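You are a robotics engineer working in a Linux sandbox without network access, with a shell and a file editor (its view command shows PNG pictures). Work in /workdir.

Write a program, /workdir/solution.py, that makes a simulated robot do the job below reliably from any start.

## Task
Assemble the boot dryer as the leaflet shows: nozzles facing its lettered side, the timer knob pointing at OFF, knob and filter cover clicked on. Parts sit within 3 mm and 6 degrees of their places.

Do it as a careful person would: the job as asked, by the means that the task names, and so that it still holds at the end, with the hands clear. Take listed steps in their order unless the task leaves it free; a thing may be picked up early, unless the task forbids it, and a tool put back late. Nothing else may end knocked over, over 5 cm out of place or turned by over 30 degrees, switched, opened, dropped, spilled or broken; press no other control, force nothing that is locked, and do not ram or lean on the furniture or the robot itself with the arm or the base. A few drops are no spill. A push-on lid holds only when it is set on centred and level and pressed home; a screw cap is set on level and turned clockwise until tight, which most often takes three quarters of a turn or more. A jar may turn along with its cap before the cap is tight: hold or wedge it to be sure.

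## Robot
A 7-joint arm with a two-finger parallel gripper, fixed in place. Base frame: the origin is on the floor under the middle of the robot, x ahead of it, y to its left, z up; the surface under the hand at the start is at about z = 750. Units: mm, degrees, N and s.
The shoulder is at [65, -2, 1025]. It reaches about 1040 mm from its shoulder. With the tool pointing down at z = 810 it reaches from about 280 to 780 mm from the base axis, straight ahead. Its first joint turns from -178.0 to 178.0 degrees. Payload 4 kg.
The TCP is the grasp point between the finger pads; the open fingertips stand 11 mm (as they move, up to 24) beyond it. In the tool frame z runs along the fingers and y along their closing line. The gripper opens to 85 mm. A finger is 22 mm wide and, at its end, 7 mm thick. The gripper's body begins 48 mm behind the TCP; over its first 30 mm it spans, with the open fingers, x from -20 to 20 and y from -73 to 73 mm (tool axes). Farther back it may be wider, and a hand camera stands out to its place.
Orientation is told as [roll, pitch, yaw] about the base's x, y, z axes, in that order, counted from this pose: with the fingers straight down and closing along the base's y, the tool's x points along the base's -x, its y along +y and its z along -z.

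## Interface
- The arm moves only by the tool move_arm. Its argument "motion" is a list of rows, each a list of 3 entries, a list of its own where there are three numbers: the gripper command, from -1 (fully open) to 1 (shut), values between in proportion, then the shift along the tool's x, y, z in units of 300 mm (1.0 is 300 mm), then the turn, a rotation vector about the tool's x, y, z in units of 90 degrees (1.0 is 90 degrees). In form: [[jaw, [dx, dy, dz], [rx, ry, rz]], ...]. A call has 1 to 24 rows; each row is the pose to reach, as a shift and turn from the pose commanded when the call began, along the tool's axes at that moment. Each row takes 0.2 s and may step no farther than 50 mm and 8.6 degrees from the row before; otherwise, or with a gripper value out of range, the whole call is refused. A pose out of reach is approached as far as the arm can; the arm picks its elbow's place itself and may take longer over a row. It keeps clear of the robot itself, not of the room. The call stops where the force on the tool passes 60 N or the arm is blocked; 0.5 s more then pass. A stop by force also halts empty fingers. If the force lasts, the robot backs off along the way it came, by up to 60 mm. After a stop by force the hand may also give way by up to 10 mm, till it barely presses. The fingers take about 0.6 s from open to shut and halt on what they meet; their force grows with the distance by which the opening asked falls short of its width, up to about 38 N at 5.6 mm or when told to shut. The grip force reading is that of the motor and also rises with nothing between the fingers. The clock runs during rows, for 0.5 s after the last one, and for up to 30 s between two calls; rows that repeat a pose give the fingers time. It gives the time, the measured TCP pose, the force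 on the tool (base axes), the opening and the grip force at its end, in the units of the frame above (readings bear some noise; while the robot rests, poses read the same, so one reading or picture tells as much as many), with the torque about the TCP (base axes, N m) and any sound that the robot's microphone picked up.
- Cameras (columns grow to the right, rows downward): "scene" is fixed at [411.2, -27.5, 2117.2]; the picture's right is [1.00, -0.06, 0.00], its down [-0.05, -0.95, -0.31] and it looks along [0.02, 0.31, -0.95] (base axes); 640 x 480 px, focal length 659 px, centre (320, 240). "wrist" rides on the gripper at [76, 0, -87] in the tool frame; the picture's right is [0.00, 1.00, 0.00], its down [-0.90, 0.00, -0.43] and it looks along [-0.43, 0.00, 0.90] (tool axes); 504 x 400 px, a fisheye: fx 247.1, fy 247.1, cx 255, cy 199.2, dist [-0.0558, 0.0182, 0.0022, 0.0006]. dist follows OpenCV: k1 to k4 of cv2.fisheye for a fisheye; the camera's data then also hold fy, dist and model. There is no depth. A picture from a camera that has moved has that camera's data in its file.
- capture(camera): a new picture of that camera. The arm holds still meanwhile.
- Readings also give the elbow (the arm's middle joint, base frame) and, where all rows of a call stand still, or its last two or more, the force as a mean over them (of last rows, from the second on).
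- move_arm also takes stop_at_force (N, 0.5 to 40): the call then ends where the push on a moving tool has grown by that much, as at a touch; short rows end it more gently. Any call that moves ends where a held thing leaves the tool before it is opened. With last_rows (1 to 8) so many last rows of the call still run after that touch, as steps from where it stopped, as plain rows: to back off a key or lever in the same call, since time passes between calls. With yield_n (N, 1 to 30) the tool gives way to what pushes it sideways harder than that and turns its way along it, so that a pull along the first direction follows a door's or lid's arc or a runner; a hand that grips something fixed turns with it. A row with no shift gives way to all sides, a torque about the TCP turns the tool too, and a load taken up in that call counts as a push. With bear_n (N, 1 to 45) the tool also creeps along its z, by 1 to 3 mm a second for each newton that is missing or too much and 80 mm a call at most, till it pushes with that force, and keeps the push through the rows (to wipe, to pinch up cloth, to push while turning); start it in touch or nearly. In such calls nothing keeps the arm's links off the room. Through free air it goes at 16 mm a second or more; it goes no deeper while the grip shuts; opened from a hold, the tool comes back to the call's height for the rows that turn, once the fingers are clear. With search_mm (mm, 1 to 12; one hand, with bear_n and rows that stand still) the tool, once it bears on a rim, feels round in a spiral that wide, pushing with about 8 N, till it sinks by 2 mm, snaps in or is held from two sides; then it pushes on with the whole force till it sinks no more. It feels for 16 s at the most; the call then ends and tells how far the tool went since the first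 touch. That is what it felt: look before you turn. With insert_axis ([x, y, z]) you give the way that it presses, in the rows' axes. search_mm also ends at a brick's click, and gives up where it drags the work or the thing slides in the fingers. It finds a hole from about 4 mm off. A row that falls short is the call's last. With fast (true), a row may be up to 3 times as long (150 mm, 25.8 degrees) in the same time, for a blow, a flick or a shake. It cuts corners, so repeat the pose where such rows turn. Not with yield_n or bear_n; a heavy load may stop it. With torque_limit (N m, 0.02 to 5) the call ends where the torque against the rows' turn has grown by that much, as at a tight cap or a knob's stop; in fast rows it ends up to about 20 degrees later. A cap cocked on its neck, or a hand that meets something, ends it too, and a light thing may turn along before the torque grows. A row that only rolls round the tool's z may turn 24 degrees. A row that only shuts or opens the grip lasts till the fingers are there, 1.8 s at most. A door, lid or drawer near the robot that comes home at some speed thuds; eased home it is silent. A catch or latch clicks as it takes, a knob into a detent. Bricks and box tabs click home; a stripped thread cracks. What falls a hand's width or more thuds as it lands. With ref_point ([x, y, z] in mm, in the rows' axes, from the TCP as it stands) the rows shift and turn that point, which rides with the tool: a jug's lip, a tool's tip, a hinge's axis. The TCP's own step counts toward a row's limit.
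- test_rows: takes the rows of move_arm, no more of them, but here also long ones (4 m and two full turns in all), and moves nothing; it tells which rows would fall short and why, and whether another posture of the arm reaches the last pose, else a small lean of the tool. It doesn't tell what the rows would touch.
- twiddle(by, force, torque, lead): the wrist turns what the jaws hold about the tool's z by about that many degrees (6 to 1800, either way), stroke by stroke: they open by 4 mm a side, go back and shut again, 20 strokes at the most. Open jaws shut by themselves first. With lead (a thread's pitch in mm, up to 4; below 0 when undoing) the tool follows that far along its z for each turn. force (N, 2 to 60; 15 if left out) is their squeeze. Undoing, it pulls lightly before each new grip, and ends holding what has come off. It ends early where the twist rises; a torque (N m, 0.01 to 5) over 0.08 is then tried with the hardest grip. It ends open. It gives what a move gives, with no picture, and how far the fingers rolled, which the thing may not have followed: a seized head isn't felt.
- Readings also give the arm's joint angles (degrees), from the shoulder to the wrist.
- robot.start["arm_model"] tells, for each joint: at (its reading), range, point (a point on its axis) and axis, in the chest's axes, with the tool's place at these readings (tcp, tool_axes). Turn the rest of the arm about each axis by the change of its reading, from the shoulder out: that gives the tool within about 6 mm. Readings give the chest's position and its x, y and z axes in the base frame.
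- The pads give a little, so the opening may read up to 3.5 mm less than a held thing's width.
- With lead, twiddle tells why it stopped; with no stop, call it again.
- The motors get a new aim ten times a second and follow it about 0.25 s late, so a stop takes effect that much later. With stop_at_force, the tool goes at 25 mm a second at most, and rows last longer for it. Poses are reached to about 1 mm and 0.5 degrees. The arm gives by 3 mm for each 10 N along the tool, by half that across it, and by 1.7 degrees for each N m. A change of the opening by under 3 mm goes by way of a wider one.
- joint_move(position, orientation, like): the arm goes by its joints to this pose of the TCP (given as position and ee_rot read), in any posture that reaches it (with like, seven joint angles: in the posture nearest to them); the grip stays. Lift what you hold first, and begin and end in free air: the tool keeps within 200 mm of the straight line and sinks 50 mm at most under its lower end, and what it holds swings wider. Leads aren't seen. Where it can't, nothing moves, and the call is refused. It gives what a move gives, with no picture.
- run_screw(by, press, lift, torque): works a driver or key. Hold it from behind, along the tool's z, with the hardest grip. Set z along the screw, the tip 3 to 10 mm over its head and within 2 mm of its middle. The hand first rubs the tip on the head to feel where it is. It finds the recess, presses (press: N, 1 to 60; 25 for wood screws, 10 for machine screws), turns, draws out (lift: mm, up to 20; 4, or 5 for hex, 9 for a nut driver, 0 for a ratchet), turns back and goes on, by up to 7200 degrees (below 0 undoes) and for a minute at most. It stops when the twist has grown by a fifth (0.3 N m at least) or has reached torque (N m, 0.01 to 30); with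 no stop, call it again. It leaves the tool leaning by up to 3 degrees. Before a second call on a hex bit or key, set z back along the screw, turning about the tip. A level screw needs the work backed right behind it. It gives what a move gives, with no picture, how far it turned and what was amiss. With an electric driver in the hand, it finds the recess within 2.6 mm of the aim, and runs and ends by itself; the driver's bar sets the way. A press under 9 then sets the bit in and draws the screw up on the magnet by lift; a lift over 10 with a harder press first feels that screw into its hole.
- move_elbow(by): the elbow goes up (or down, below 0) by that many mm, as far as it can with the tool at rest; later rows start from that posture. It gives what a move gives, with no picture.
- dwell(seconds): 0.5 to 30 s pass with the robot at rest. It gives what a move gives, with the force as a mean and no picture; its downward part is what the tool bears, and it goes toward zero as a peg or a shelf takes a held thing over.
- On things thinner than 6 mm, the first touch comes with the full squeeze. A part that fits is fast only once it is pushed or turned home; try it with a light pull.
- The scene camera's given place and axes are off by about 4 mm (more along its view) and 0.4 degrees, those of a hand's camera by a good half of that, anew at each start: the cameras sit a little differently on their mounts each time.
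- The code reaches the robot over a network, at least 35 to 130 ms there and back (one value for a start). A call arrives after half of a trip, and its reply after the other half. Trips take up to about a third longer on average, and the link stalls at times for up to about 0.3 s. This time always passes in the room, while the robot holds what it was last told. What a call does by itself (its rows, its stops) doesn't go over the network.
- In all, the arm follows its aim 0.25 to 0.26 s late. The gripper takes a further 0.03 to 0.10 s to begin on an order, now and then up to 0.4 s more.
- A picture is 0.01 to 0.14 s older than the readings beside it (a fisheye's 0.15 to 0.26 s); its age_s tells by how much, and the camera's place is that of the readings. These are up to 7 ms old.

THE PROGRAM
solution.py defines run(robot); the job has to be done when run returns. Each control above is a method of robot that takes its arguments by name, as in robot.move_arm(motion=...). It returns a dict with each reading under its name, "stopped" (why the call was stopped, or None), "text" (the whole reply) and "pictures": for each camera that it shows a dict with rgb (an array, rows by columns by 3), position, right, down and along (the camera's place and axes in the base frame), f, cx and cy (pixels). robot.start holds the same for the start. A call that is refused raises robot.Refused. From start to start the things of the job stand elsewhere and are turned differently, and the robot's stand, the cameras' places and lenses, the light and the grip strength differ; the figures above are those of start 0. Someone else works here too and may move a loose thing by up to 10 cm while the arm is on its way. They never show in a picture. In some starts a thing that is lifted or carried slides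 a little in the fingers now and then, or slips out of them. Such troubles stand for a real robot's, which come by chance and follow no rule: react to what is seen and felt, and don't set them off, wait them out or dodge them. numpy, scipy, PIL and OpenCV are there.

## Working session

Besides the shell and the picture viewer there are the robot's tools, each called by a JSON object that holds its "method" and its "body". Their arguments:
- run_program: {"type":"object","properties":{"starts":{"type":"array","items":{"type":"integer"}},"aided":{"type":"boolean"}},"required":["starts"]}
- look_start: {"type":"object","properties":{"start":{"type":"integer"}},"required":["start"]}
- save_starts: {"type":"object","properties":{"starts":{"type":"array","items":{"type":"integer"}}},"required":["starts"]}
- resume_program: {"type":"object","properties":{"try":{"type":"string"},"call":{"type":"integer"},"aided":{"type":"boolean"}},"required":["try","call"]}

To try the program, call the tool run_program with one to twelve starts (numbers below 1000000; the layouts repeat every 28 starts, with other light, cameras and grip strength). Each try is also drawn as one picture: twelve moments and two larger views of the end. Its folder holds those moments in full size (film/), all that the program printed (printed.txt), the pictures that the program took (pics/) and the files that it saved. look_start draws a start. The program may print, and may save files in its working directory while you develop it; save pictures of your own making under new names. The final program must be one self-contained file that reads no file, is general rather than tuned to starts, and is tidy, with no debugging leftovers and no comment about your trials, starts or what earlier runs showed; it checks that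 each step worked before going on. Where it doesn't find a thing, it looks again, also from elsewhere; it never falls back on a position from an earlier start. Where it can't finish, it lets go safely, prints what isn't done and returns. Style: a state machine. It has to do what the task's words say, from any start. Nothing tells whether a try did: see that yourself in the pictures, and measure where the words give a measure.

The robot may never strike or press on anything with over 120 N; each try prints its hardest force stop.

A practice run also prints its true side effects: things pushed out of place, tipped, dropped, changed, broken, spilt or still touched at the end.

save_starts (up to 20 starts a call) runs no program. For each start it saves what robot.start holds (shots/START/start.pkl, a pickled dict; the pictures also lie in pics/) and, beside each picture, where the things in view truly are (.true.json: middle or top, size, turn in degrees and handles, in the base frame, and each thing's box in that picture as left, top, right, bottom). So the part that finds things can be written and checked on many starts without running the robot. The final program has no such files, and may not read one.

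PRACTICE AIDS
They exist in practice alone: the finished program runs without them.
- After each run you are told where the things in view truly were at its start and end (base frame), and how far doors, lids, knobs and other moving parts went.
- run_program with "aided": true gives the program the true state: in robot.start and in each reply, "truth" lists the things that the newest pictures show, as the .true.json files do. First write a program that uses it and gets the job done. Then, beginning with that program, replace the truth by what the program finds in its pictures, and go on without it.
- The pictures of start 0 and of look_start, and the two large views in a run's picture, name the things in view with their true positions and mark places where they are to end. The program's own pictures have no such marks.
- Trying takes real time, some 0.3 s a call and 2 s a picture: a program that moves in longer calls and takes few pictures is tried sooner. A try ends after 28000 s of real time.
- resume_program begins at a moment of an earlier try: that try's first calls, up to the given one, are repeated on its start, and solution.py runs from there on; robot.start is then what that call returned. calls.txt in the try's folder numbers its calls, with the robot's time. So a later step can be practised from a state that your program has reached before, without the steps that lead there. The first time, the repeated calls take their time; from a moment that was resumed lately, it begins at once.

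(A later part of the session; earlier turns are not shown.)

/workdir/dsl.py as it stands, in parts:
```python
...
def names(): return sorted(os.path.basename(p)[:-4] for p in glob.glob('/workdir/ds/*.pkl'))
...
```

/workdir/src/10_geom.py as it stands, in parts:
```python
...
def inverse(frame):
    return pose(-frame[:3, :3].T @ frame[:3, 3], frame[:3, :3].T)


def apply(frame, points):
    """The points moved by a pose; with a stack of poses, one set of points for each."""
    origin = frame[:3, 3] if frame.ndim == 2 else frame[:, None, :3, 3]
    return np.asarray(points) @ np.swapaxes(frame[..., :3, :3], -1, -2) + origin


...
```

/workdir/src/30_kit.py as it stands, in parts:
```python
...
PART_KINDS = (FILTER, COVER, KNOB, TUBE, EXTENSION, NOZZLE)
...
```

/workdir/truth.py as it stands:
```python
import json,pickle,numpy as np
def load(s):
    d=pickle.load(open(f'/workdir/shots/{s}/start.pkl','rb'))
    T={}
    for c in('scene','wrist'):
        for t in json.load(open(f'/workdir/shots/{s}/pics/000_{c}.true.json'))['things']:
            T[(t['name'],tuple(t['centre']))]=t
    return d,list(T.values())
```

```bash
cd /workdir && sed -n 281,540p src/80_job.py; cat exp/shim.py exp/drop.py
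```

```text
    def find_dryer(self):
        scene = self.scene
        for distance, styles in ((380, ALL_ROUND[:2]), (450, ALL_ROUND[2:])):
            views = self.look_at(apply(scene.base, (0, 0, DECK_HEIGHT)), distance, styles)
            frame = find_dryer(views, scene.dryer, [body for view in views for body in self.held_bodies(view)])
            if frame is not None:
                self.relocate_dryer(frame)
                return self.setback("the dryer had to be found again", State.REPLAN if self.holding else State.CHOOSE)
        return self.setback("the dryer was not found again", State.GIVE_UP)

    # ---- states: taking a part ---------------------------------------------

    def choose(self):
        """Pick the next seat in the leaflet's order, and a part and a grasp for it."""
        scene, seats = self.scene, self.scene.open_seats()
        if not seats:
            return State.REVIEW
        kind = seats[0].kind
        parts = [part for part in scene.loose if part.kind is kind]
        if not parts or self.hints and not scene.complete:
            return State.SEARCH

        def farthest_seat_from(point, sign):
            return max(seats, key=lambda seat: sign * flat_distance(scene.place_of(seat)[:3, 3], point))

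        astray = [part for part in parts if scene.on_deck(part.centre) or not part.upright][:1]
        on_deck = astray and scene.on_deck(astray[0].centre)
        seat = farthest_seat_from(astray[0].centre, -1) if on_deck else farthest_seat_from(self.reach.shoulder, 1)
        self.move = plan_next(self.reach, scene, astray or parts, seat)
        if self.move is None:
            return self.setback(f"there is no way to take the {kind.name} to its place", State.GIVE_UP)
        return State.APPROACH

    def approach(self):
        """Go to just behind the grasp and check the part and its neighbours from there."""
        move, part, scene = self.move, self.move.part, self.scene
        self.arm.set_opening(move.opening)
        if not self.travel(self.planner().standoff(move.pick)):
            self.back_away()
            return self.setback(f"the way to the {part.kind.name} is blocked", State.CHOOSE)
        view = self.arm.look()
        if not self.dryer_in_place(view):
            return State.FIND_DRYER
        if not self.parts_in_place(view, part.centre):
            return self.setback("things have moved", State.CHOOSE)
        planned, self.views = part.frame, [view]
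        part.frame = refit(self.views, part, scene.bodies(part))[0]
        if part.kind in (KNOB, COVER):
            part.frame = right_way_round(view, part)
        if part.kind is KNOB and part.upright:
            aim = pointer_heading(view, part.frame)
            if aim is None:
                scene.set_aside(part)
                self.hints = [scene.base[:3, 3]]
                return self.setback("this red thing has no pointer", State.CHOOSE)
            part.frame = part.frame @ pose(rotation=yawed(aim + 90))
        change = inverse(planned) @ part.frame
        if np.linalg.norm(change[:3, 3]) > 5 or np.linalg.norm(turn_vector(change)) > 5:
            return State.CHOOSE
        return State.GRASP

    def grasp(self):
        arm, move, part = self.arm, self.move, self.move.part
        if not arm.follow([move.pick], 10, stop_at_force=6):
            self.scene.note_obstacle(arm.tool, move.opening)
            self.back_away()
            return self.setback(f"the fingers met something beside the {part.kind.name}", State.CHOOSE)
        view = arm.look()
        others = self.scene.bodies(part)
        part.frame = refit(self.views + [view], part, others)[0]
        score, seen = quality([view], part.body, others)
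        if score < DOUBTFUL and seen > 0.4:
            self.back_away()
            self.lose(part)
            return self.setback(f"the {part.kind.name} is not between the fingers", State.CHOOSE)
        if np.linalg.norm(move.pick[:3, 3] - arm.tool[:3, 3]) > 1.2:
            arm.follow([move.pick], 3, stop_at_force=6)
        arm.grip(0)
        if abs(arm.opening - part.kind.width) > 5:
            arm.grip(move.opening)
            self.back_away()
            self.lose(part)
            return self.setback(f"the fingers did not close on the {part.kind.name} as they should", State.CHOOSE)
        grip = inverse(arm.tool) @ part.frame
        grip[1, 3] = move.grip[1, 3]
        self.gauge, self.misses, arm.clicked = GripGauge(arm.look(), part, grip), 0, False
        move.grip = self.gauge.first_grip
        if move.grip is not grip:
            return self.setback(f"the {part.kind.name} has shifted as the fingers closed", State.REPLAN)
        in_its_seat = move.seat and np.linalg.norm(part.frame[:3, 3] - move.goal[:3, 3]) < 3 and part.upright
        return State.TURN if in_its_seat else State.CARRY

    # ---- states: putting it in its place -----------------------------------

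    def carry(self):
        arrived = self.travel(self.move.hover)
        if not self.still_holding():
            return self.dropped()
        if not arrived:
            self.rise(40)
            return self.setback("the way to the place is blocked", State.CARRY)
        return State.ALIGN

    def align(self):
        """Check the part in the hand and its place in one picture."""
        move = self.move
        view = self.arm.look()
        if not self.gauge.confirms(view, move.grip):
            return State.MEASURE
        aim = pointer_heading(view.of_held_part(), move.grip) if move.part.kind is KNOB else None
        if aim is not None:
            move.grip = move.grip @ pose(rotation=yawed(aim + 90))
            if abs(wrap(aim + 90)) > 8:
                return self.setback("the knob has turned in the fingers", State.REPLAN)
        return State.LOWER if not move.seat or self.dryer_in_place(view, move.goal[:3, 3]) else State.FIND_DRYER

    def measure(self):
        """Find out how the part sits in the fingers now."""
        move = self.move
        self.travel(self.planner().against_table(self.arm.tool, move.grip))
        if not self.still_holding():
            return self.dropped()
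        grip = self.gauge.measure(self.arm.look(), move.grip)
        if grip is not None:
            move.grip = grip
            return self.setback(f"the {move.part.kind.name} has slid in the fingers", State.REPLAN)
        self.travel(move.hover)
        return State.LOWER if self.still_holding() else self.dropped()

    def replan(self):
        """Find a way on for a part that the hand no longer holds as planned: to its seat, else to the table."""
        move, planner = self.move, self.planner()
        move.part.frame = self.arm.tool @ move.grip
        for seat in (move.seat if self.misses < TRIES_PER_GRASP else None, None):
            if (seat or planner.spots) and (new := planner.as_held(move, seat)).cost < NO_WAY:
                self.move = new
                return State.CARRY
        return self.setback(f"the {move.part.kind.name} cannot be put down as it is held", State.GIVE_UP)

    def lower(self):
        """Feel the part down into its seat, or onto the table."""
        arm, move, kind, seat = self.arm, self.move, self.move.part.kind, self.move.seat
        fall = 0 if seat and kind.clicks else self.planner().let_go_heights(move.release[None])[0]
        arm.settle(shifted(move.release, max(seat.hover if seat else 5, fall) * UP))

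        def remaining():
            return arm.tool[2, 3] - move.release[2, 3] - fall

        def caught():
            return seat and self.still_holding() and not arm.clicked and remaining() > 3 + 2 * kind.clicks

        if self.still_holding():
            arm.push_down(remaining() + 1.5, 5, 1.5)
        if caught():
            arm.push_down(remaining() + 1.5, 8)
        if caught():
            arm.feel_down(8, 5)
        if not self.still_holding():
            return self.dropped()
        if seat and kind.clicks:
            return State.PRESS if remaining() < 6 else self.missed()
        return State.RELEASE if not seat or remaining() < max(3, seat.depth - 8 - fall) else self.missed()

    def missed(self):
        self.arm.follow([self.move.hover], 5, stop_at_force=20)
        if not self.still_holding():
            return self.dropped()
        self.misses += 1
        return self.setback(f"the {self.move.part.kind.name} did not go home",
                            State.MEASURE if self.misses < TRIES_PER_GRASP else State.REPLAN)

    def turn(self):
        """Turn a part that is already in its seat to where it should point."""
        move = self.move
        if move.part.kind.directed:
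            angle = wrap(heading(move.goal[:, 0]) - heading(move.part.frame[:, 0]))
            steps = np.linspace(0, angle, int(abs(angle) / 3) + 2)[1:]
            self.arm.follow(turned_about(self.arm.tool, move.part.frame[:3, 3], steps), torque_limit=0.5)
        if move.part.kind.clicks:
            self.arm.push_down(6, 14)
        return State.RELEASE

    def press(self):
        """Press the cover or the knob on until it clicks."""
        for force in (14, 20, 26):
            if not self.arm.clicked:
                self.arm.push_down(0.3 * force + 1, force)
        if not self.still_holding():
            return self.dropped()
        return State.RELEASE if self.arm.clicked else self.missed()

    def release(self):
        self.let_go()
        return State.INSPECT

    def inspect(self):
        move, part, scene = self.move, self.move.part, self.scene
        view = self.arm.look()
        if move.seat is None:
            part.frame = move.goal
            part.frame = refit([view], part, scene.bodies(part))[0]
            self.parts_in_place(view, part.centre)
            return self.setback(f"the {part.kind.name} had to be set down on the way", State.CHOOSE)
        scene.loose.remove(part)
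        fault = self.fault_at([view], move.seat)
        if fault:
            return self.setback(fault, State.CHOOSE)
        scene.filled.append(move.seat)
        self.setbacks = 0
        print(f"Fitted: {part.kind.name} ({len(scene.filled)} of {len(SEATS)}).")
        return State.CHOOSE

    # ---- states: ending ----------------------------------------------------

    def review(self):
        """Look the finished dryer over from all sides."""
        scene = self.scene
        self.reviews += 1
        views = self.look_at(apply(scene.base, (0, 0, 130)), 300, ALL_ROUND)
        if views and not self.dryer_in_place(views[0]):
            return State.FIND_DRYER
        for seat in reversed(SEATS):
            if seat.kind in (NOZZLE, KNOB, COVER):
                scene.filled.remove(seat)
                fault = self.fault_at(views, seat)
                if fault:
                    return self.setback(fault, State.CHOOSE if self.reviews < 4 else State.GIVE_UP)
                scene.filled.append(seat)
        print("The boot dryer is assembled.")
        return State.WITHDRAW

    def give_up(self):
        """Set down what the hand holds, and tell what is left."""
        arm, scene = self.arm, self.scene
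        if self.holding:
            for spot in self.planner().spots[:1]:
                self.travel(self.reach.attainable(pose((*spot[:2], scene.floor + 150), arm.tool[:3, :3])))
            arm.push_down(arm.tool[2, 3] - scene.floor, 4, 3)
            self.let_go()
        print("Not done: " + ", ".join(seat.kind.name for seat in SEATS if seat not in scene.filled) + ".")
        return State.WITHDRAW

    def withdraw(self):
        if self.scene.base is not None:
            bearing = heading(self.scene.base[:3, 3] - self.reach.shoulder)
            self.travel(self.reach.from_polar(bearing, 380, self.scene.floor + SURVEY_HEIGHT + 50, 0, 20))
        return State.DONE


def run(robot):
    Assembly(robot).run()


# ---- development shim ----
import pickle as _pk, time as _time, traceback as _tb
_NAMES={'grey air tube':TUBE,'orange nozzle':NOZZLE,'teal extension tube':EXTENSION,'black odour filter':FILTER,'blue filter cover':COVER,'red timer knob':KNOB}
_SEATS=list(SEATS)
class _Rec:
    def __init__(s,robot):
        s._r=robot; s.start=robot.start; s.Refused=robot.Refused; s.log=[('start',None,robot.start,None)]; s.job=None; s.truth=None; s.state=None
    def __getattr__(s,name):
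        def call(**kw):
            r=getattr(s._r,name)(**kw); j=s.job
            ctx=dict(state=s.state)
            if name=='capture':
                s.truth=r.get('truth'); s.tool=j.arm.tool
                ctx.update(lens=j.arm.lens.copy(),width=j.arm.opening,base=j.scene.base,leaflet=j.scene.leaflet,filled=[_SEATS.index(x) for x in j.scene.filled],loose=[(PART_KINDS.index(p.kind),p.frame) for p in j.scene.loose],holding=j.holding,
                           move=j.move and dict(kind=PART_KINDS.index(j.move.part.kind),frame=j.move.part.frame,grip=j.move.grip,goal=j.move.goal,seat=j.move.seat and _SEATS.index(j.move.seat)))
            else:
                extra=[l for l in r['text'].split('\n') if l.split(':')[0] not in('clock','position','ee_rot','wrist_force','wrist_torque','width','gripper_force','joint angles','elbow','chest position','chest axes','mean force','stops so far') and not l.startswith('joints allow') and l.strip()]
                extra=[l.split(';')[0].replace('the force on the tool changed by as much as was asked','touch').replace('the tool went since the first touch','went').replace('it sank and bears again, or is held from two sides','sank').replace('stopped in row','stop') for l in extra]
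                m=j.move; ctx.update(aim=m and m.release,offset=j.arm.offset)
                if extra or r['stopped']:
                    print('      #%d'%len(s.log),s.state,name if name!='move_arm' else '',*[k[0]+'%.0f'%v for k,v in kw.items() if k in('stop_at_force','bear_n')],'Fz%.0f'%r['wrist_force'][2],*extra,
                          np.round(r['position']+j.arm.offset-m.release[:3,3],1) if m and s.state in('lower','press') else '')
            s.log.append((name,kw,r,ctx)); return r
        return call
def _true_err(rec,kind,frame):
    T=[t for t in rec.truth or [] if _NAMES.get(t['name']) is kind]
    if not T: return ''
    c=apply(frame,(0,-9.5,41.5) if kind is NOZZLE else (0,0,kind.shape.centre[2]))
    t=min(T,key=lambda t:np.linalg.norm(c-t['centre']))
    return 'err %s yaw %s tilt %.1f/%s'%(np.round(c-t['centre'],1),'%.0f'%wrap(heading(frame[:,0])-t['yaw']) if kind.directed else '-',tilt_of(frame),t['tilt'])
def run(robot):
    np.set_printoptions(suppress=True,linewidth=200)
    rec=_Rec(robot); job=rec.job=Assembly(rec); G=globals()
    def traced(name):
        f=getattr(job,name)
        def g():
            rec.state=name; known=list(job.scene.loose); t=_time.process_time(); r=f(); dt=_time.process_time()-t; m=job.move
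            if name=='survey': print('   lens',job.arm.lens.round(2),'base',job.scene.base[:3,3].round(1),round(heading(job.scene.base[:,0]),1),'leaflet',job.scene.leaflet is not None,'parts',len(job.scene.loose),'clutter',len(job.scene.clutter))
            if name=='search':
                for p in job.scene.loose:
                    if p not in known: print('      found',p.kind.name,p.centre.round(),_true_err(rec,p.kind,p.frame))
            if name=='choose' and r is State.APPROACH: print('   plan',m.part.kind.name,m.part.centre.round(),'tilt %.0f'%tilt_of(m.part.frame),'->',m.seat.at if m.seat else m.goal[:3,3].round(),'cost %.1f lean %.0f/%.0f'%(m.cost,180-tilt_of(m.pick),180-tilt_of(m.release)),'open',m.opening,'#%d'%len(rec.log))
            if name=='align' and r is State.LOWER and rec.truth and job.holding:
                c=apply(rec.tool@m.grip,(0,-9.5,41.5) if m.part.kind is NOZZLE else (0,0,m.part.kind.shape.centre[2])); T=[t for t in rec.truth if _NAMES.get(t['name']) is m.part.kind]
                if T and min(np.linalg.norm(c-t['centre']) for t in T)>4.5: print('      UNSEEN SLIDE',_true_err(rec,m.part.kind,rec.tool@m.grip),'#%d'%len(rec.log))
            if dt>15 or name in('search','find_dryer','give_up','turn','review'): print('   ',name,'->',r.name,'%.0fs cpu'%dt,'#%d'%len(rec.log))
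            return r
        setattr(job,name,g)
    for st in State:
        if st is not State.DONE: traced(st.name.lower())
    _measure=GripGauge.measure
    def _mg(self,view,grip):
        r=_measure(self,view,grip); g=grip if r is None else r; ch=g@inverse(grip); kind=self.kind
        print('      measure',(g[:3,3]-grip[:3,3]).round(1),turn_vector(ch).round(1),_true_err(rec,kind,view.tool@g),'#%d'%(len(rec.log)-1)); return r
    GripGauge.measure=_mg
    if 'hook' in G: hook(rec,job)
    import builtins; out=open('details.txt','w'); G['print']=lambda *a: None if str(a[0]).startswith('Fitted') else builtins.print(*a,file=out,flush=True)
    try: job.run()
    except Exception: builtins.print(_tb.format_exc()[-400:]); print(_tb.format_exc())
    finally:
        GripGauge.measure=_measure
        _pk.dump(rec.log,open('log.pkl','wb'))
    G['print']=builtins.print
    print('filled',len(job.scene.filled),'clock',job.arm.reading['clock'],'cpu %.0f'%_time.process_time())


# ---- practice: let go of a carried part now and then ----
P_DROP=0.3; LATE=0.0
def hook(rec,job):
    rng=np.random.default_rng(int(abs(rec.start['position'][0]*1000+rec.start['wrist_force'][0]*10)))
    travel=job.travel; n=[0]
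    def maybe(goal):
        arm=job.arm
        if rec.state!='carry' or not job.move.seat or job.setbacks>1 or rng.random()>P_DROP: return travel(goal)
        w=job.move.part.kind.width
        path=job.planner().route(arm.tool,goal,w,LOADED_STEP,job.move.grip)+[goal]; rows=[]
        for p in path: rows+=straight(rows[-1] if rows else arm.tool,p,LOADED_STEP+5)
        k=int(rng.integers(max(2,int(LATE*len(rows))),len(rows)+1)); rows=(rows+rows[-1:]*3)[:k+3]
        if len(rows)>20: arm.follow(rows[:-12],LOADED_STEP+6); rows=rows[-12:]
        back=inverse(arm.tool); jaws=[arm.jaw]*(len(rows)-3)+[1-2*(w+5)/85]*3
        arm.reading=rec.move_arm(motion=[[float(j),((back@p)[:3,3]/300).tolist(),(turn_vector(back@p)/90).tolist()] for j,p in zip(jaws,rows)])
        c=apply(arm.tool@job.move.grip,job.move.part.kind.shape.centre)
        print('   FORCED DROP',job.move.part.kind.name,'over',apply(inverse(job.scene.base),c).round(),'#%d'%len(rec.log))
        arm.grip(w+8); arm.reading=dict(arm.reading,width=0.0)
        return False
    job.travel=maybe
```

```bash
cd /workdir && cat t22.py dsl.py mk3.py lib.py show.py show2.py ed.py det.sh det2.sh; ls ds | tr '\n' ' '; du -sh ds runs; df -h . | tail -1
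```

```text
# python t22.py colours [cases] : find_fallen on the saved search views
from dsl import *
seen=set(); ims=[]
for n in names():
    if len(sys.argv)>2 and not any(n.endswith('_'+a) for a in sys.argv[2:]): continue
    d=case(n); sc=d['scene']; k=d['kind']; b=inverse(sc.base)
    T=[t for t in d['lost'] if NAMES[t['name']] is k and t['centre'][2]>700]
    if not T or T[0]['name'].split()[0] not in sys.argv[1]: continue
    V=d['views'][:4]; mid=np.r_[apply(pose(d['at']),(0,0,0))[:2],sc.floor]; rel=Relief(sc,np.vstack([apply(f,s.cloud) for s,f in sc.bodies()]))
    t0=time.time(); F=sorted(find_fallen(V,k,mid,260,rel,sc.bodies()),key=lambda f:-f[0]); dt=time.time()-t0
    cen=lambda p:apply(p.frame,(0,-9.5,41.5)) if k is NOZZLE else p.centre
    near=lambda p:min(T,key=lambda t:np.linalg.norm(cen(p)-t['centre']))
    def ok(p):
        t=near(p); e=abs(tilt_of(p.frame)-t['tilt']); e=min(e,abs(180-tilt_of(p.frame)-t['tilt'])) if k in(FILTER,COVER,KNOB) else e
        return np.linalg.norm(cen(p)-t['centre'])<5 and e<8
    sunk=lambda p:np.mean(apply(p.frame,k.shape.cloud)[:,2]<rel.heights[rel.cells(apply(p.frame,k.shape.cloud))]+rel.floor-4)
    G=[f for f in F if ok(f[1])]; B=[f for f in F if np.linalg.norm(cen(f[1])-near(f[1])['centre'])>15 and sunk(f[1])<.15]; W=[f for f in F if not ok(f[1]) and np.linalg.norm(cen(f[1])-near(f[1])['centre'])<=15]
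    t=near(G[0][1]) if G else T[0]
    print(n[4:],t['name'][:4],apply(b,t['centre']).round().astype(int),t['tilt'],'| ok %.2f e%.1f/%.0f %s s%.2f'%(G[0][0],np.linalg.norm(cen(G[0][1])-t['centre']),tilt_of(G[0][1].frame),'P'*G[0][1].propped,sunk(G[0][1])) if G else '| MISS','| near %.2f/%.0f'%(W[0][0],tilt_of(W[0][1].frame)) if W else '','| false %.2f'%B[0][0] if B else '',apply(b,B[0][1].centre).round().astype(int) if B and B[0][0]>.3 else '','%.0fs'%dt,flush=True)
from show import *
np.set_printoptions(suppress=True,linewidth=200,precision=1)
from scipy.spatial import ConvexHull
def case(name):
    d=pickle.load(open(f'/workdir/ds/{name}.pkl','rb')); c=d['ctx']
    d['views']=[View(p,c['lens'].copy(),w) for p,w in d['pics']]
    d['scene']=Scene(c['base'],c['leaflet'],[Thing(PART_KINDS[k],f) for k,f in c['loose']],[SEATS[k] for k in c['filled']]); d['kind']=PART_KINDS[c['move']['kind']] if c['move'] else None
    return d
def names(): return sorted(os.path.basename(p)[:-4] for p in glob.glob('/workdir/ds/*.pkl'))
def crop(v,point,half=45,z=3,bodies=()):
    im=draw(v,bodies,(),z); u=((v.project(np.asarray(point,float))+.5)*z).astype(int); h=half*z
    im=cv2.copyMakeBorder(im,h,h,h,h,0); u=np.clip(u,0,v.size*z); return im[u[1]:u[1]+2*h,u[0]:u[0]+2*h].copy()
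# python mk3.py RUN : save the first two view groups of each search as ds/RUN_start_idx.pkl
from show import *
for p in sorted(glob.glob(f'runs/{sys.argv[1]}*/log.pkl')):
    run=p.split('/')[1]; L=pickle.load(open(p,'rb')); i=1
    while i<len(L):
        if L[i][3]['state']!='search': i+=1; continue
        j=i
        while j<len(L) and L[j][3]['state']=='search': j+=1
        I=[k for k in range(i,j) if L[k][0]=='capture'][:8]; i=j
        if not I: continue
        c=L[I[0]][3]; sc=scene_at(L,I[0]); truth={}
        for k in I:
            for t in L[k][2]['truth']:
                if t['name'] in NAMES and NAMES[t['name']] in PART_KINDS: truth[(t['name'],*np.round(np.array(t['centre'])/6))]=t
        known=[p_.centre for p_ in sc.loose]+[apply(sc.place_of(s),s.kind.shape.centre) for s in sc.filled]
        lost=[t for t in truth.values() if min([np.linalg.norm(t['centre']-q) for q in known]+[99])>14 or t['tilt']>8]
        prev=next(L[k] for k in range(I[0]-1,0,-1) if L[k][3]['state']!='search' and L[k][0]!='capture')
        pickle.dump(dict(pics=[(L[k][2]['pictures']['wrist'],L[k][3]['width']) for k in I],ctx=c,lost=lost,start={k:v for k,v in L[0][2].items() if k not in('pictures','truth')},at=prev[2]['position']),open(f'ds/{run[:3]}_{run[9:]}_{I[0]:03d}.pkl','wb'))
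import glob,pickle,time,sys,os
for f in sorted(glob.glob("/workdir/src/[1-8]*.py")): exec(compile(open(f).read(),f,'exec'))
from mont import mont
NAMES={'grey air tube':TUBE,'orange nozzle':NOZZLE,'teal extension tube':EXTENSION,'black odour filter':FILTER,'blue filter cover':COVER,'red timer knob':KNOB,'boot dryer base':BASE,'leaflet':LEAFLET}
def draw(v,bodies,others=(),z=2):
    im=cv2.resize(np.clip(v.rgb[:,:,::-1],0,255).astype(np.uint8),None,fx=z,fy=z,interpolation=cv2.INTER_CUBIC)
    for body in bodies:
      for o in outlines([v],body,[b for b in others if b[1] is not body[1]]):
        e=o.edges(1.5)
        for q,k in zip(o.pixels,e): cv2.circle(im,tuple(np.round((q+.5)*z-.5).astype(int)),1,(0,255,0) if abs(k)<1 else (255,0,255),-1)
    return im
from lib import *
def load_log(run): return pickle.load(open(glob.glob(f'/workdir/runs/{run}*/log.pkl')[0],'rb'))
def view_of(L,i):
    c=L[i][3]; return View(L[i][2]['pictures']['wrist'],c['lens'].copy(),c['width'])
def scene_at(L,i):
    c=L[i][3]; sc=Scene(c['base'],c['leaflet'],[Thing(PART_KINDS[k],f) for k,f in c['loose']],[SEATS[k] for k in c['filled']]); return sc
if __name__=='__main__':
    L=load_log(sys.argv[1]); ims=[]; raw='raw' in sys.argv; crop='crop' in sys.argv
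    for i in [int(a) for a in sys.argv[2:] if a.isdigit()]:
        while L[i][0]!='capture': i-=1
        v=view_of(L,i); c=L[i][3]; sc=scene_at(L,i); B=[]
        if c['base'] is not None and not raw:
            m=c['move']; B=[b for b in sc.bodies() if not(c['holding'] and np.array_equal(b[1],m['frame']))]
            if c['holding']: B.append((PART_KINDS[m['kind']].shape,v.tool@m['grip']))
        im=draw(v,B,B); im=im[150:760,260:760] if crop else cv2.resize(im,None,fx=.6,fy=.6,interpolation=cv2.INTER_AREA)
        cv2.putText(im,f"{i} {c['state']}",(5,20),0,.7,(0,255,255),2); ims.append(im)
    mont(ims,'/workdir/v/a.png',min(len(ims),4 if crop else 3),.9 if crop else 1)
# python show2.py run:idx[:raw] ... -> crops of several runs
from show import *
ims=[]
for a in sys.argv[1:]:
    if ':' not in a: continue
    run,i,*o=a.split(':'); L=load_log(run); i=int(i)
    while L[i][0]!='capture': i-=1
    v=view_of(L,i); c=L[i][3]; sc=scene_at(L,i); m=c['move']; B=[]
    if 'raw' not in o:
        B=[b for b in sc.bodies() if not(c['holding'] and np.array_equal(b[1],m['frame']))]
        if c['holding']: B.append((PART_KINDS[m['kind']].shape,v.tool@m['grip']))
    im=draw(v,B,B); im=cv2.resize(im,None,fx=.7,fy=.7,interpolation=cv2.INTER_AREA) if 'full' in sys.argv else im[170:720,290:730]
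    cv2.putText(im,f"{run[4:]} {i} {c['state']}",(5,20),0,.6,(0,255,255),2); ims.append(im)
mont(ims,'/workdir/v/a.png',min(len(ims),2 if 'full' in sys.argv else 4),.85 if 'full' not in sys.argv else 1)
def sub(p,old,new):
    p=p if '/' in p else [f for f in __import__('glob').glob('/workdir/src/*.py') if f.split('/')[-1].startswith(p)][0]
    s=open(p).read(); assert s.count(old)==1,(p,old[:80],s.count(old)); open(p,'w').write(s.replace(old,new))
def between(p,a,b,new):
    p=p if '/' in p else [f for f in __import__('glob').glob('/workdir/src/*.py') if f.split('/')[-1].startswith(p)][0]
    s=open(p).read(); assert s.count(a)==1,(p,a,s.count(a)); i=s.index(a); j=s.index(b,i+1) if b else len(s); open(p,'w').write(s[:i]+new+s[j:])
#!/bin/bash
for d in $(ls -d runs/$1*); do echo "== $d"; grep -v -E "^   plan .* tilt 0 -> \(|touch.* \[.* -?[0-3]\.[0-9 ]?\]$|survey ->|review ->|is assembled|^   lens .*True parts 13|(lower|press)  s[0-9]+ .*(snap|touch)|b8 .*sank" $d/details.txt | cut -c1-150 | uniq | head -${2:-25}; done
#!/bin/bash
# det2.sh run 'starts' lines [skip]
for s in $2; do echo "== $s"; grep -v -E "^   plan .* tilt 0 -> \(|touch.* \[.* -?[0-3]\.[0-9 ]?\]$|survey ->|review ->|is assembled|^   lens .*True parts 13|(lower|press)  s[0-9]+ .*(snap|touch)|b8 .*sank|carry .*Fz|move_elbow|-> (CHOOSE|APPROACH) [0-9]{1,2}s|set down on the way|give_up ->|^Not done" runs/$1_start$s/details.txt | sed 's/out of reach, approached as far as the arm can/OOR/; s/Setback: /! /; s/^ *//; s/yaw - //' | cut -c1-130 | uniq | tail -n +${4:-1} | head -${3:-25}; done
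020_11_051.pkl 020_11_090.pkl 020_11_125.pkl 020_11_154.pkl 020_11_283.pkl 020_12_047.pkl 020_12_104.pkl 020_12_166.pkl 020_12_204.pkl 020_12_245.pkl 020_12_269.pkl 020_12_307.pkl 020_13_046.pkl 020_13_092.pkl 020_13_189.pkl 020_13_215.pkl 020_13_267.pkl 020_13_319.pkl 020_13_356.pkl 020_14_067.pkl 020_14_107.pkl 020_14_355.pkl 020_14_400.pkl 020_14_438.pkl 020_14_480.pkl 020_14_518.pkl 020_14_586.pkl 020_14_628.pkl 020_17_067.pkl 020_17_284.pkl 020_17_341.pkl 020_17_384.pkl 020_17_531.pkl 020_17_567.pkl 020_1_086.pkl 020_1_109.pkl 020_1_147.pkl 020_21_120.pkl 020_21_182.pkl 020_21_222.pkl 020_3_047.pkl 020_3_115.pkl 020_3_156.pkl 020_3_189.pkl 020_3_221.pkl 020_3_292.pkl 020_3_329.pkl 020_3_383.pkl 020_3_435.pkl 020_4_050.pkl 020_4_090.pkl 020_4_201.pkl 020_4_259.pkl 020_6_048.pkl 020_6_092.pkl 020_6_132.pkl 020_6_163.pkl 020_6_181.pkl 020_6_199.pkl 020_6_234.pkl 020_6_257.pkl 020_6_293.pkl 020_6_346.pkl 020_6_419.pkl 020_7_068.pkl 020_7_128.pkl 020_7_151.pkl 020_9_046.pkl 020_9_106.pkl 020_9_163.pkl 020_9_200.pkl 269M	ds
1.6G	runs
/dev/vda        252G  3.3G   78G   4% /
```

```bash
cd /workdir && cat exp/collect2.py; ls exp; cat t6.py; cat t18.py
```

```text
# ---- practice: let go of a carried part now and then ----
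P_DROP=0.6; LATE=0.45
def _drop_hook(rec,job):
    rng=np.random.default_rng(int(abs(rec.start['position'][0]*1000+rec.start['wrist_force'][0]*10)))
    travel=job.travel; n=[0]
    def maybe(goal):
        arm=job.arm
        if rec.state!='carry' or not job.move.seat or job.setbacks>1 or rng.random()>P_DROP: return travel(goal)
        w=job.move.part.kind.width
        path=job.planner().route(arm.tool,goal,w,LOADED_STEP,job.move.grip)+[goal]; rows=[]
        for p in path: rows+=straight(rows[-1] if rows else arm.tool,p,LOADED_STEP+5)
        k=int(rng.integers(max(2,int(LATE*len(rows))),len(rows)+1)); rows=(rows+rows[-1:]*3)[:k+3]
        if len(rows)>20: arm.follow(rows[:-12],LOADED_STEP+6); rows=rows[-12:]
        back=inverse(arm.tool); jaws=[arm.jaw]*(len(rows)-3)+[1-2*(w+5)/85]*3
        arm.reading=rec.move_arm(motion=[[float(j),((back@p)[:3,3]/300).tolist(),(turn_vector(back@p)/90).tolist()] for j,p in zip(jaws,rows)])
        c=apply(arm.tool@job.move.grip,job.move.part.kind.shape.centre)
        print('   FORCED DROP',job.move.part.kind.name,'over',apply(inverse(job.scene.base),c).round(),'#%d'%len(rec.log))
        arm.grip(w+8); arm.reading=dict(arm.reading,width=0.0)
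        return False
    job.travel=maybe


def hook(rec,job):
    _drop_hook(rec,job)
    def search():
        sc=job.scene; targets=job.hints[:1]+[sc.base[:3,3]]
        for t in targets:
            if not sc.complete:
                views=job.look_at(np.r_[t[:2],sc.floor],320,ALL_ROUND); job.parts_in_place(views[0],t); job.adopt(views,t,260,True)
        job.hints=[]; kind=sc.open_seats()[0].kind
        return State.GIVE_UP if all(p.kind is not kind for p in sc.loose) or job.setbacks>5 else State.CHOOSE
    give_up=job.give_up
    def skip():
        sc=job.scene; seats=sc.open_seats()
        if job.holding or not seats: return give_up()
        seat=job.move.seat if job.move and job.move.seat in seats else seats[0]
        print('   SKIP',seat.kind.name,'#%d'%len(rec.log))
        for t in rec.truth or []:
            if t['name'] in _NAMES and t.get('tilt',0)>4: print('      truly',t['name'],apply(inverse(sc.base),t['centre']).round(),t['tilt'])
        for s_ in [x for x in SEATS if x.at==seat.at and x.height>=seat.height and x not in sc.filled]:
            SEATS.remove(s_); [st.remove(s_) for st in STEPS if s_ in st]
        for p in [p for p in sc.loose if p.kind is seat.kind and (not p.upright or sc.on_deck(p.centre))]: sc.set_aside(p)
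        job.setbacks=0; job.hints=[]
        return State.CHOOSE
    def traced():
        rec.state='search'; known=list(job.scene.loose); r=search()
        for p in job.scene.loose:
            if p not in known: print('      found',p.kind.name,apply(inverse(job.scene.base),p.centre).round(),_true_err(rec,p.kind,p.frame),'#%d'%len(rec.log))
        return r
    job.search,job.give_up=traced,skip
collect.py
collect2.py
drop.py
shim.py
from lib import *
from truth import load
np.set_printoptions(suppress=True,linewidth=200)
def scene_of(s):
    d,T=load(s); sc=Scene(); R=Reach(d)
    b=[t for t in T if 'base' in t['name']][0]; sc.base=pose([*b['centre'][:2],750],yawed(b['yaw']))
    for t in T:
        k=NAMES.get(t['name'])
        if k in PART_KINDS:
            f=pose([*t['centre'][:2],750],yawed(t['yaw']))
            sc.loose.append(Thing(k,f@pose([0,9.5,0]) if k is NOZZLE else f))
    az=heading(sc.base[:3,3]-R.shoulder); sc.leaflet=pose(sc.base[:3,3],yawed(az-90))@pose([0,290,0])
    for p in sc.loose:
        while np.linalg.norm(apply(sc.leaflet,LEAFLET.shape.cloud)[:,:2]-p.frame[:2,3],axis=1).min()<45: sc.leaflet=sc.leaflet@pose([0,10,0])
    sc.borders=ConvexHull(np.vstack([*(apply(f,sh.corners) for sh,f in sc.bodies()[:2]),*(p.centre for p in sc.loose)])[:,:2]).equations
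    return sc,R
def check(R,sc,m,tool):
    P=Planner(R,sc,m.part); k=m.part.kind; E=Planner(R,sc)
    r1=np.array(E.route(tool,P.standoff(m.pick),m.opening,40)); r2=np.array(P.route(m.pick,m.hover,k.width,20,m.grip))
    bad=lambda Q,r,o:('' if R.postures(r)[0].all() else '!reach')+('' if Q.known.shortfall(Q.arm_points(r,o),8).max()<0 else '!hit')
    h=apply(r2@m.grip,k.shape.corners)[...,2].min(1)-750
    return ' %s%s:%.1f/%d/%d h%d/%d'%(k.name.split()[-1][:3],'' if m.seat else '(STAGE%d)'%tilt_of(m.goal),m.cost,180-tilt_of(m.pick),180-tilt_of(m.release),np.median(h),len(h))+bad(E,r1,m.opening)+bad(P,r2,k.width)
if __name__=='__main__':
  for s in map(int,sys.argv[1:]):
    sc,R=scene_of(s); t=time.time(); line=''; tool=R.from_polar(heading(sc.base[:3,3]-R.shoulder),450,1060,0,25,0)
    while sc.open_seats() and len(line)<500:
        seats=sc.open_seats(); kind=seats[0].kind
        seat=max(seats,key=lambda q:flat_distance(apply(sc.base,q.frame[:3,3]),R.shoulder))
        parts=[p for p in sc.loose if p.kind is kind]
        if not parts: sc.filled.append(seat); line+=' ?'; continue
        m=plan_next(R,sc,parts,seat)
        if not m: line+=' FAIL-'+kind.name; sc.loose.remove(parts[0]); sc.filled.append(seat); continue
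        line+=check(R,sc,m,tool); tool=backed_off(m.release,60)
        if m.seat: sc.loose.remove(m.part); sc.filled.append(m.seat)
        else: m.part.frame=m.goal
    print(s,line,'%.0fs'%(time.time()-t),flush=True)
# table accuracy at approach+grasp pictures, from a falsified prior
from show import *
np.set_printoptions(suppress=True,linewidth=200,precision=2)
D=pickle.load(open('d1.pkl','rb')); rng=np.random.default_rng(1)
for kind in PART_KINDS:
    R=[]
    for d in [d for d in D if PART_KINDS[d['kind']] is kind and d['frame'][2,3]<755 and tilt_of(d['frame'])<1][:14]:
        V=[View(p,d['lens'],w) for p,w in d['pics'][:2]]; f=d['frame'].copy(); f[2,3]=750+d['db'][2]; f[:2,3]+=rng.normal(0,1,2)
        for W in (V[:1],V):
            f1,q,_=refit(W,Thing(kind,f),[]); e=apply(f1,(0,-9.5*(kind is NOZZLE),0))-d['truth'][1]['centre']-d['db']; x=unit(V[1].tool[:3,0]*(1,1,0))
            R.append([e@x,e@np.cross(UP,x),wrap(heading(f1[:,0])-d['truth'][1]['yaw'])*(kind is NOZZLE),q])
    R=np.array(R); print(kind.name,len(R),'1v',R[::2].mean(0),R[::2].std(0),'2v',R[1::2].mean(0),R[1::2].std(0),'minq %.2f'%R[:,3].min(),flush=True)
```

```bash
cd /workdir && cat > t23.py <<'EOF'
# list the fallen parts in the saved searches
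from dsl import *
for n in names():
    d=pickle.load(open(f'/workdir/ds/{n}.pkl','rb')); c=d['ctx']; b=inverse(c['base'])
    k=PART_KINDS[c['move']['kind']] if c['move'] else None
    s=' ; '.join('%s %s t%.0f'%(t['name'][:4],apply(b,t['centre']).round().astype(int),t['tilt']) for t in d['lost'])
    print(n[4:],k and k.name[:4],len(c['filled']),'from',apply(b,np.array(d['at'])).round().astype(int),'|',s)
EOF
OMP_NUM_THREADS=1 python t23.py; grep -h -B3 "slipped out" runs/01[5-8]*/details.txt | grep -v "plan\|--" | cut -c1-150 | head -60
```

```text
11_051 odou 0 from [  1  17 198] | blac [-23 -28  70] t0
11_090 odou 0 from [ 55  52 168] | grey [36 44 92] t95 ; blac [-23 -28  70] t0
11_125 time 0 from [ -29 -128   92] | grey [36 44 92] t95 ; blac [-23 -28  70] t0 ; red  [-113 -142   10] t0
11_154 nozz 0 from [-196   14  111] | grey [36 44 92] t95 ; blac [-23 -28  70] t0
11_283 air  2 from [ 81  41 256] | grey [36 45 92] t95 ; grey [258 106  19] t90 ; blac [-48 -14  70] t0
12_047 odou 0 from [ -4  35 195] | blac [ 3 38 83] t41
12_104 air  1 from [-81 -47 236] | grey [ -87 -171   18] t90 ; blac [ 3 37 83] t41
12_166 air  3 from [  6   6 238] | grey [ 88 130  18] t90 ; blac [ 3 38 83] t41
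12_204 air  3 from [-82 -70 329] | grey [ 88 130  18] t90 ; grey [-141   45   18] t90 ; blac [ 3 38 83] t41
12_245 None 3 from [ -54 -196  128] | grey [ 88 130  18] t90 ; grey [-141   45   18] t90 ; blac [ 3 38 83] t41
12_269 exte 3 from [-113  -16  287] | grey [ 88 130  18] t90 ; grey [-134   44   17] t90 ; teal [ 388   26 -732] t90 ; blac [ 3 38 83] t41
12_307 exte 3 from [-52 -21 386] | grey [ 88 130  18] t90 ; grey [-134   44   17] t90 ; teal [ 388   26 -732] t90 ; teal [-50  -7  84] t0 ; blac [ 3 38 83] t41
13_046 odou 0 from [ -90 -135  122] | blac [-150 -146   17] t0
13_092 filt 1 from [ -1 -83 175] | 
13_189 time 2 from [-298 -241   75] | red  [  -2 -116    9] t0
13_215 time 2 from [ -3 -40 179] | red  [  1 -70  61] t0
13_267 air  2 from [-100   41  235] | grey [-208   52   19] t90 ; red  [  1 -70  61] t0
13_319 air  3 from [ 80  42 297] | grey [-208   52   19] t90 ; grey [52  2 82] t104 ; red  [  1 -70  61] t0
13_356 air  3 from [ -7 155 232] | grey [ 16 128  19] t90 ; grey [-208   52   19] t90 ; grey [52  2 82] t104 ; red  [  1 -70  61] t0 ; grey [ 23 144  19] t90 ; grey [ 13 121  19] t90 ; grey [ 20 136  19] t90 ; grey [ 11 113  19] t90 ; grey [ 21 142  19] t90
14_067 filt 1 from [  0  22 190] | blue [10  2 80] t43
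14_107 time 1 from [-28 -77 184] | blue [10  2 80] t43 ; red  [ -38 -147   15] t86
14_355 air  2 from [-60 -38 235] | grey [ -32 -138   19] t90 ; blue [46 -6 64] t180
14_400 air  3 from [117  12 235] | grey [161  58  18] t90 ; grey [-80  44 118] t180 ; blue [46 -6 64] t180
14_438 air  3 from [ 79  28 296] | grey [161  58  18] t90 ; grey [-80  44 118] t180 ; grey [ 34 119  19] t90 ; blue [46 -6 64] t180
14_480 air  4 from [ 78   8 186] | grey [161  57  18] t90 ; grey [-80  43 118] t180 ; grey [ 33 118  19] t90 ; blue [46 -7 64] t180
14_518 exte 4 from [-86 -19 286] | grey [161  57  18] t90 ; grey [-80  43 118] t180 ; teal [-183   65   19] t90 ; grey [ 33 118  19] t90 ; blue [46 -7 64] t180
14_586 exte 4 from [-34  -1 213] | grey [161  57  18] t90 ; grey [-74 127  19] t90 ; teal [-88  37  94] t19 ; grey [ 33 118  19] t90 ; blue [46 -7 64] t180
14_628 exte 4 from [-75  18 243] | grey [162  57  18] t90 ; grey [-304  164   19] t90 ; teal [-87  38  94] t19 ; grey [ 41 103  19] t90 ; teal [-14 136  19] t90 ; blue [46 -7 64] t180
17_067 filt 1 from [  4  24 191] | blue [ 24 -12  74] t24
17_284 air  2 from [-124  -76  234] | grey [-153   15   18] t90 ; blue [54 -5 63] t0
17_341 air  3 from [103  32 335] | grey [-153   15   18] t90 ; grey [ 317   67 -732] t90 ; blue [54 -5 63] t0
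17_384 air  4 from [133  43 174] | grey [-155   18   18] t90 ; grey [ 315   67 -732] t90 ; blue [52 -3 63] t0
17_531 nozz 7 from [ 78  20 310] | grey [ 72  39 105] t12 ; oran [255 -19  19] t89 ; oran [ 36   7 225] t32 ; grey [-154   19   18] t90 ; grey [ 316   66 -732] t90 ; teal [ 56  30 171] t22 ; oran [241  39  19] t89 ; blue [52 -2 63] t0
17_567 nozz 7 from [144  25 251] | grey [ 72  38 105] t13 ; oran [276  91  23] t98 ; oran [ 36   3 224] t33 ; grey [-155   19   18] t90 ; grey [ 315   67 -732] t90 ; teal [ 54  28 171] t23 ; oran [288   7  19] t89 ; blue [52 -2 63] t0
1_086 time 2 from [  3 -40 179] | red  [-10 -64  68] t90
1_109 air  2 from [ 74  37 232] | grey [ 81  42 102] t0 ; red  [-10 -64  68] t90
1_147 air  2 from [ 82  44 235] | grey [183 165  19] t90 ; grey [ 81  42 102] t0 ; red  [-10 -64  68] t90
21_120 air  4 from [ 46 -99 228] | grey [ -40 -152   19] t90
21_182 air  6 from [-81   0 181] | grey [ -40 -152   19] t90
21_222 exte 7 from [-82  44 285] | grey [ -40 -152   19] t90 ; teal [-81  43 167] t0
3_047 odou 0 from [-30   0 199] | blac [-25 -65  72] t90
3_115 filt 1 from [  2  17 196] | grey [ -1  36 100] t0 ; blac [-25 -65  72] t90 ; blue [  7 -38  80] t43
3_156 time 1 from [  0 -40 175] | grey [ -1  36 100] t0 ; blac [  3 -10  72] t90 ; blue [53  3 64] t180 ; red  [-156 -102    9] t180
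3_189 time 1 from [-187 -157  125] | grey [ -1  36 100] t0 ; teal [-224 -134   33] t0 ; blac [  3 -10  72] t90 ; blue [53  3 64] t180 ; red  [-156 -102    9] t180
3_221 nozz 1 from [-299  -89   78] | grey [ -1  36 100] t0 ; blac [  3 -10  72] t90 ; blue [53  3 64] t180 ; red  [-156 -102    9] t180
3_292 air  1 from [-74  34 254] | grey [ -1  36 100] t0 ; grey [ 63 202  19] t90 ; blac [  3 -10  72] t90 ; blue [53  3 64] t180 ; red  [-156 -102    9] t180
3_329 air  1 from [-75  37 336] | grey [ -1  36 100] t0 ; grey [-49  70 100] t0 ; grey [ 63 202  19] t90 ; blac [  3 -10  72] t90 ; blue [53  3 64] t180 ; red  [-156 -102    9] t180
3_383 air  2 from [-81  45 198] | grey [ -1  36 100] t0 ; grey [ 50 114  43] t125 ; grey [ 67 214  18] t90 ; blac [  3 -10  72] t90 ; blue [53  3 64] t180 ; red  [-156 -102    9] t180
3_435 exte 2 from [-24  -9 264] | grey [ -1  36 100] t0 ; grey [ 50 114  43] t125 ; grey [ 67 214  18] t90 ; teal [-55 144  33] t0 ; teal [-23 -57  85] t0 ; blac [  3 -10  72] t90 ; blue [53  3 64] t180 ; red  [-156 -102    9] t180
4_050 odou 0 from [ -4  19 198] | blac [-25  -2  71] t90
4_090 time 0 from [  2 -89 174] | blac [-25  -2  71] t90 ; red  [ -33 -108    8] t180
4_201 air  3 from [ 81 -57 235] | grey [ 81 -43 101] t0 ; blac [-25  -3  71] t90 ; red  [ -33 -108    8] t180
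4_259 exte 4 from [ 81  38 286] | grey [ 80 -43 101] t0 ; teal [ 81  44 166] t0 ; blac [-26  -2  71] t90 ; red  [ -33 -108    8] t180
6_048 odou 0 from [-67  -3 197] | blac [-192  -19   17] t180
6_092 filt 1 from [  0  35 191] | blac [-1 35 69] t180 ; blue [ 2 44 83] t29
6_132 time 1 from [  0 -41 180] | blac [-1 35 69] t180 ; blue [ 2 44 83] t29 ; red  [-11 -63  67] t86
6_163 time 1 from [-192   25  137] | blac [-1 35 69] t180 ; blue [ 2 44 83] t29 ; red  [-11 -63  67] t86
6_181 time 1 from [-503   30   76] | blac [-1 35 69] t180 ; blue [ 2 44 83] t29 ; red  [-11 -63  67] t86
6_199 time 1 from [-502   32   76] | blac [-1 35 69] t180 ; blue [ 2 44 83] t29 ; red  [-11 -63  67] t86
6_234 time 1 from [-188  -32   89] | blac [-1 35 69] t180 ; blue [ 2 44 83] t29 ; red  [-11 -63  67] t86
6_257 air  1 from [-77  30 233] | grey [-38 127  19] t90 ; blac [-1 35 69] t180 ; blue [ 2 44 83] t29 ; red  [-11 -63  67] t86
6_293 air  1 from [107  73 322] | grey [-38 127  19] t90 ; grey [256 112  18] t90 ; blac [-1 35 69] t180 ; blue [ 2 44 83] t29 ; red  [-11 -63  67] t86
6_346 air  2 from [ 28 100 306] | grey [ 17 184  44] t44 ; grey [-39 128  19] t90 ; grey [214 187  19] t90 ; blac [-1 36 69] t180 ; blue [ 2 44 83] t29 ; red  [-11 -63  67] t86
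6_419 exte 2 from [ 36  94 213] | grey [ 17 184  44] t44 ; grey [-39 128  19] t90 ; teal [-270   63   19] t90 ; grey [214 187  19] t90 ; teal [150  93  19] t90 ; blac [-1 36 69] t180 ; blue [ 2 44 83] t29 ; red  [-11 -63  67] t86
7_068 filt 1 from [  6  25 187] | blue [ 1 34 81] t11
7_128 air  2 from [ -3  95 215] | grey [ 16 132  47] t0 ; blue [ 2 35 81] t11
7_151 air  2 from [-70  22 229] | grey [-81  44 101] t0 ; blue [ 2 35 81] t11
9_046 odou 0 from [ 54  94 196] | blac [107 134  20] t90
9_106 filt 1 from [  2  36 191] | blac [ 0 37 69] t180 ; blue [ 7 36 82] t28
9_163 air  2 from [-80 -43 234] | grey [-80 -43 102] t0 ; blac [ 0 36 69] t180 ; blue [ 7 35 82] t28
9_200 air  2 from [  41 -106  320] | grey [  71 -123   48] t0 ; grey [-80 -43 102] t0 ; blac [ 0 36 69] t180 ; blue [ 7 35 82] t28
    turn -> RELEASE 0s cpu #128
      #138 carry  Fz-1 stop 7: the held thing left the tool 
Setback: the air tube slipped out of the fingers.
    survey -> CHOOSE 16s cpu #32
      #40 carry  Fz0 stop 9: the held thing left the tool 
Setback: the odour filter slipped out of the fingers.
      #151 carry  Fz-0 stop 9: the held thing left the tool 
Setback: the air tube slipped out of the fingers.
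      #202 carry  Fz2 stop 8: the held thing left the tool 
Setback: the extension tube slipped out of the fingers.
      #243 carry  Fz-0 heard: thud, thud stop 17: the held thing left the tool 
Setback: the nozzle slipped out of the fingers.
      #328 carry  Fz-0 heard: thud stop 13: the held thing left the tool 
Setback: the nozzle slipped out of the fingers.
      #297 carry  Fz2 heard: thud, thud, thud, thud stop 7: the held thing left the tool 
Setback: the nozzle slipped out of the fingers.
      #286 lower  s5 Fz-0 stop 18: touch [ 1.8  0.7 -0. ]
      #299 carry  Fz-1 heard: thud stop 22: the held thing left the tool 
Setback: the nozzle slipped out of the fingers.
      #255 carry  Fz2 stop 13: the held thing left the tool 
Setback: the nozzle slipped out of the fingers.
```

```bash
cd /workdir && grep -A7 "held thing left" runs/01[6-9]*/details.txt runs/02*/details.txt | grep -E "held thing left|found|FORCED" | sed 's/runs\///; s/\/details.txt//; s/  */ /g' | cut -c1-160 | grep -v FORCED | head -70
```

```text
016_start4: #138 carry Fz-1 stop 7: the held thing left the tool 
017_start0: #40 carry Fz0 stop 9: the held thing left the tool 
017_start0: #151 carry Fz-0 stop 9: the held thing left the tool 
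017_start15: #202 carry Fz2 stop 8: the held thing left the tool 
017_start15: #243 carry Fz-0 heard: thud, thud stop 17: the held thing left the tool 
017_start15: #328 carry Fz-0 heard: thud stop 13: the held thing left the tool 
017_start16: #297 carry Fz2 heard: thud, thud, thud, thud stop 7: the held thing left the tool 
017_start16-Setback: the nozzle was not found.
017_start18: #299 carry Fz-1 heard: thud stop 22: the held thing left the tool 
018_start24: #255 carry Fz2 stop 13: the held thing left the tool 
019_start10: #559 carry Fz-1 stop 15: the held thing left the tool 
019_start10- found nozzle [623. 343. 769.] err [-0.3 0.1 -0.6] yaw 20 tilt 90.0/89
019_start11: #421 carry Fz0 stops so far: 1 stop 15: the held thing left the tool 
019_start11: #1701 carry Fz0 heard: thud, thud stops so far: 2 stop 12: the held thing left the tool 
019_start4: #112 carry Fz0 stop 16: the held thing left the tool 
019_start4- found odour filter [548. 554. 770.] err [ 67.1 51.9 -65. ] yaw - tilt 90.0/135
019_start7: #45 carry Fz0 stop 7: the held thing left the tool 
019_start7- found odour filter [278. 497. 768.] err [ 0.2 -1.1 1.3] yaw - tilt 0.0/0
```

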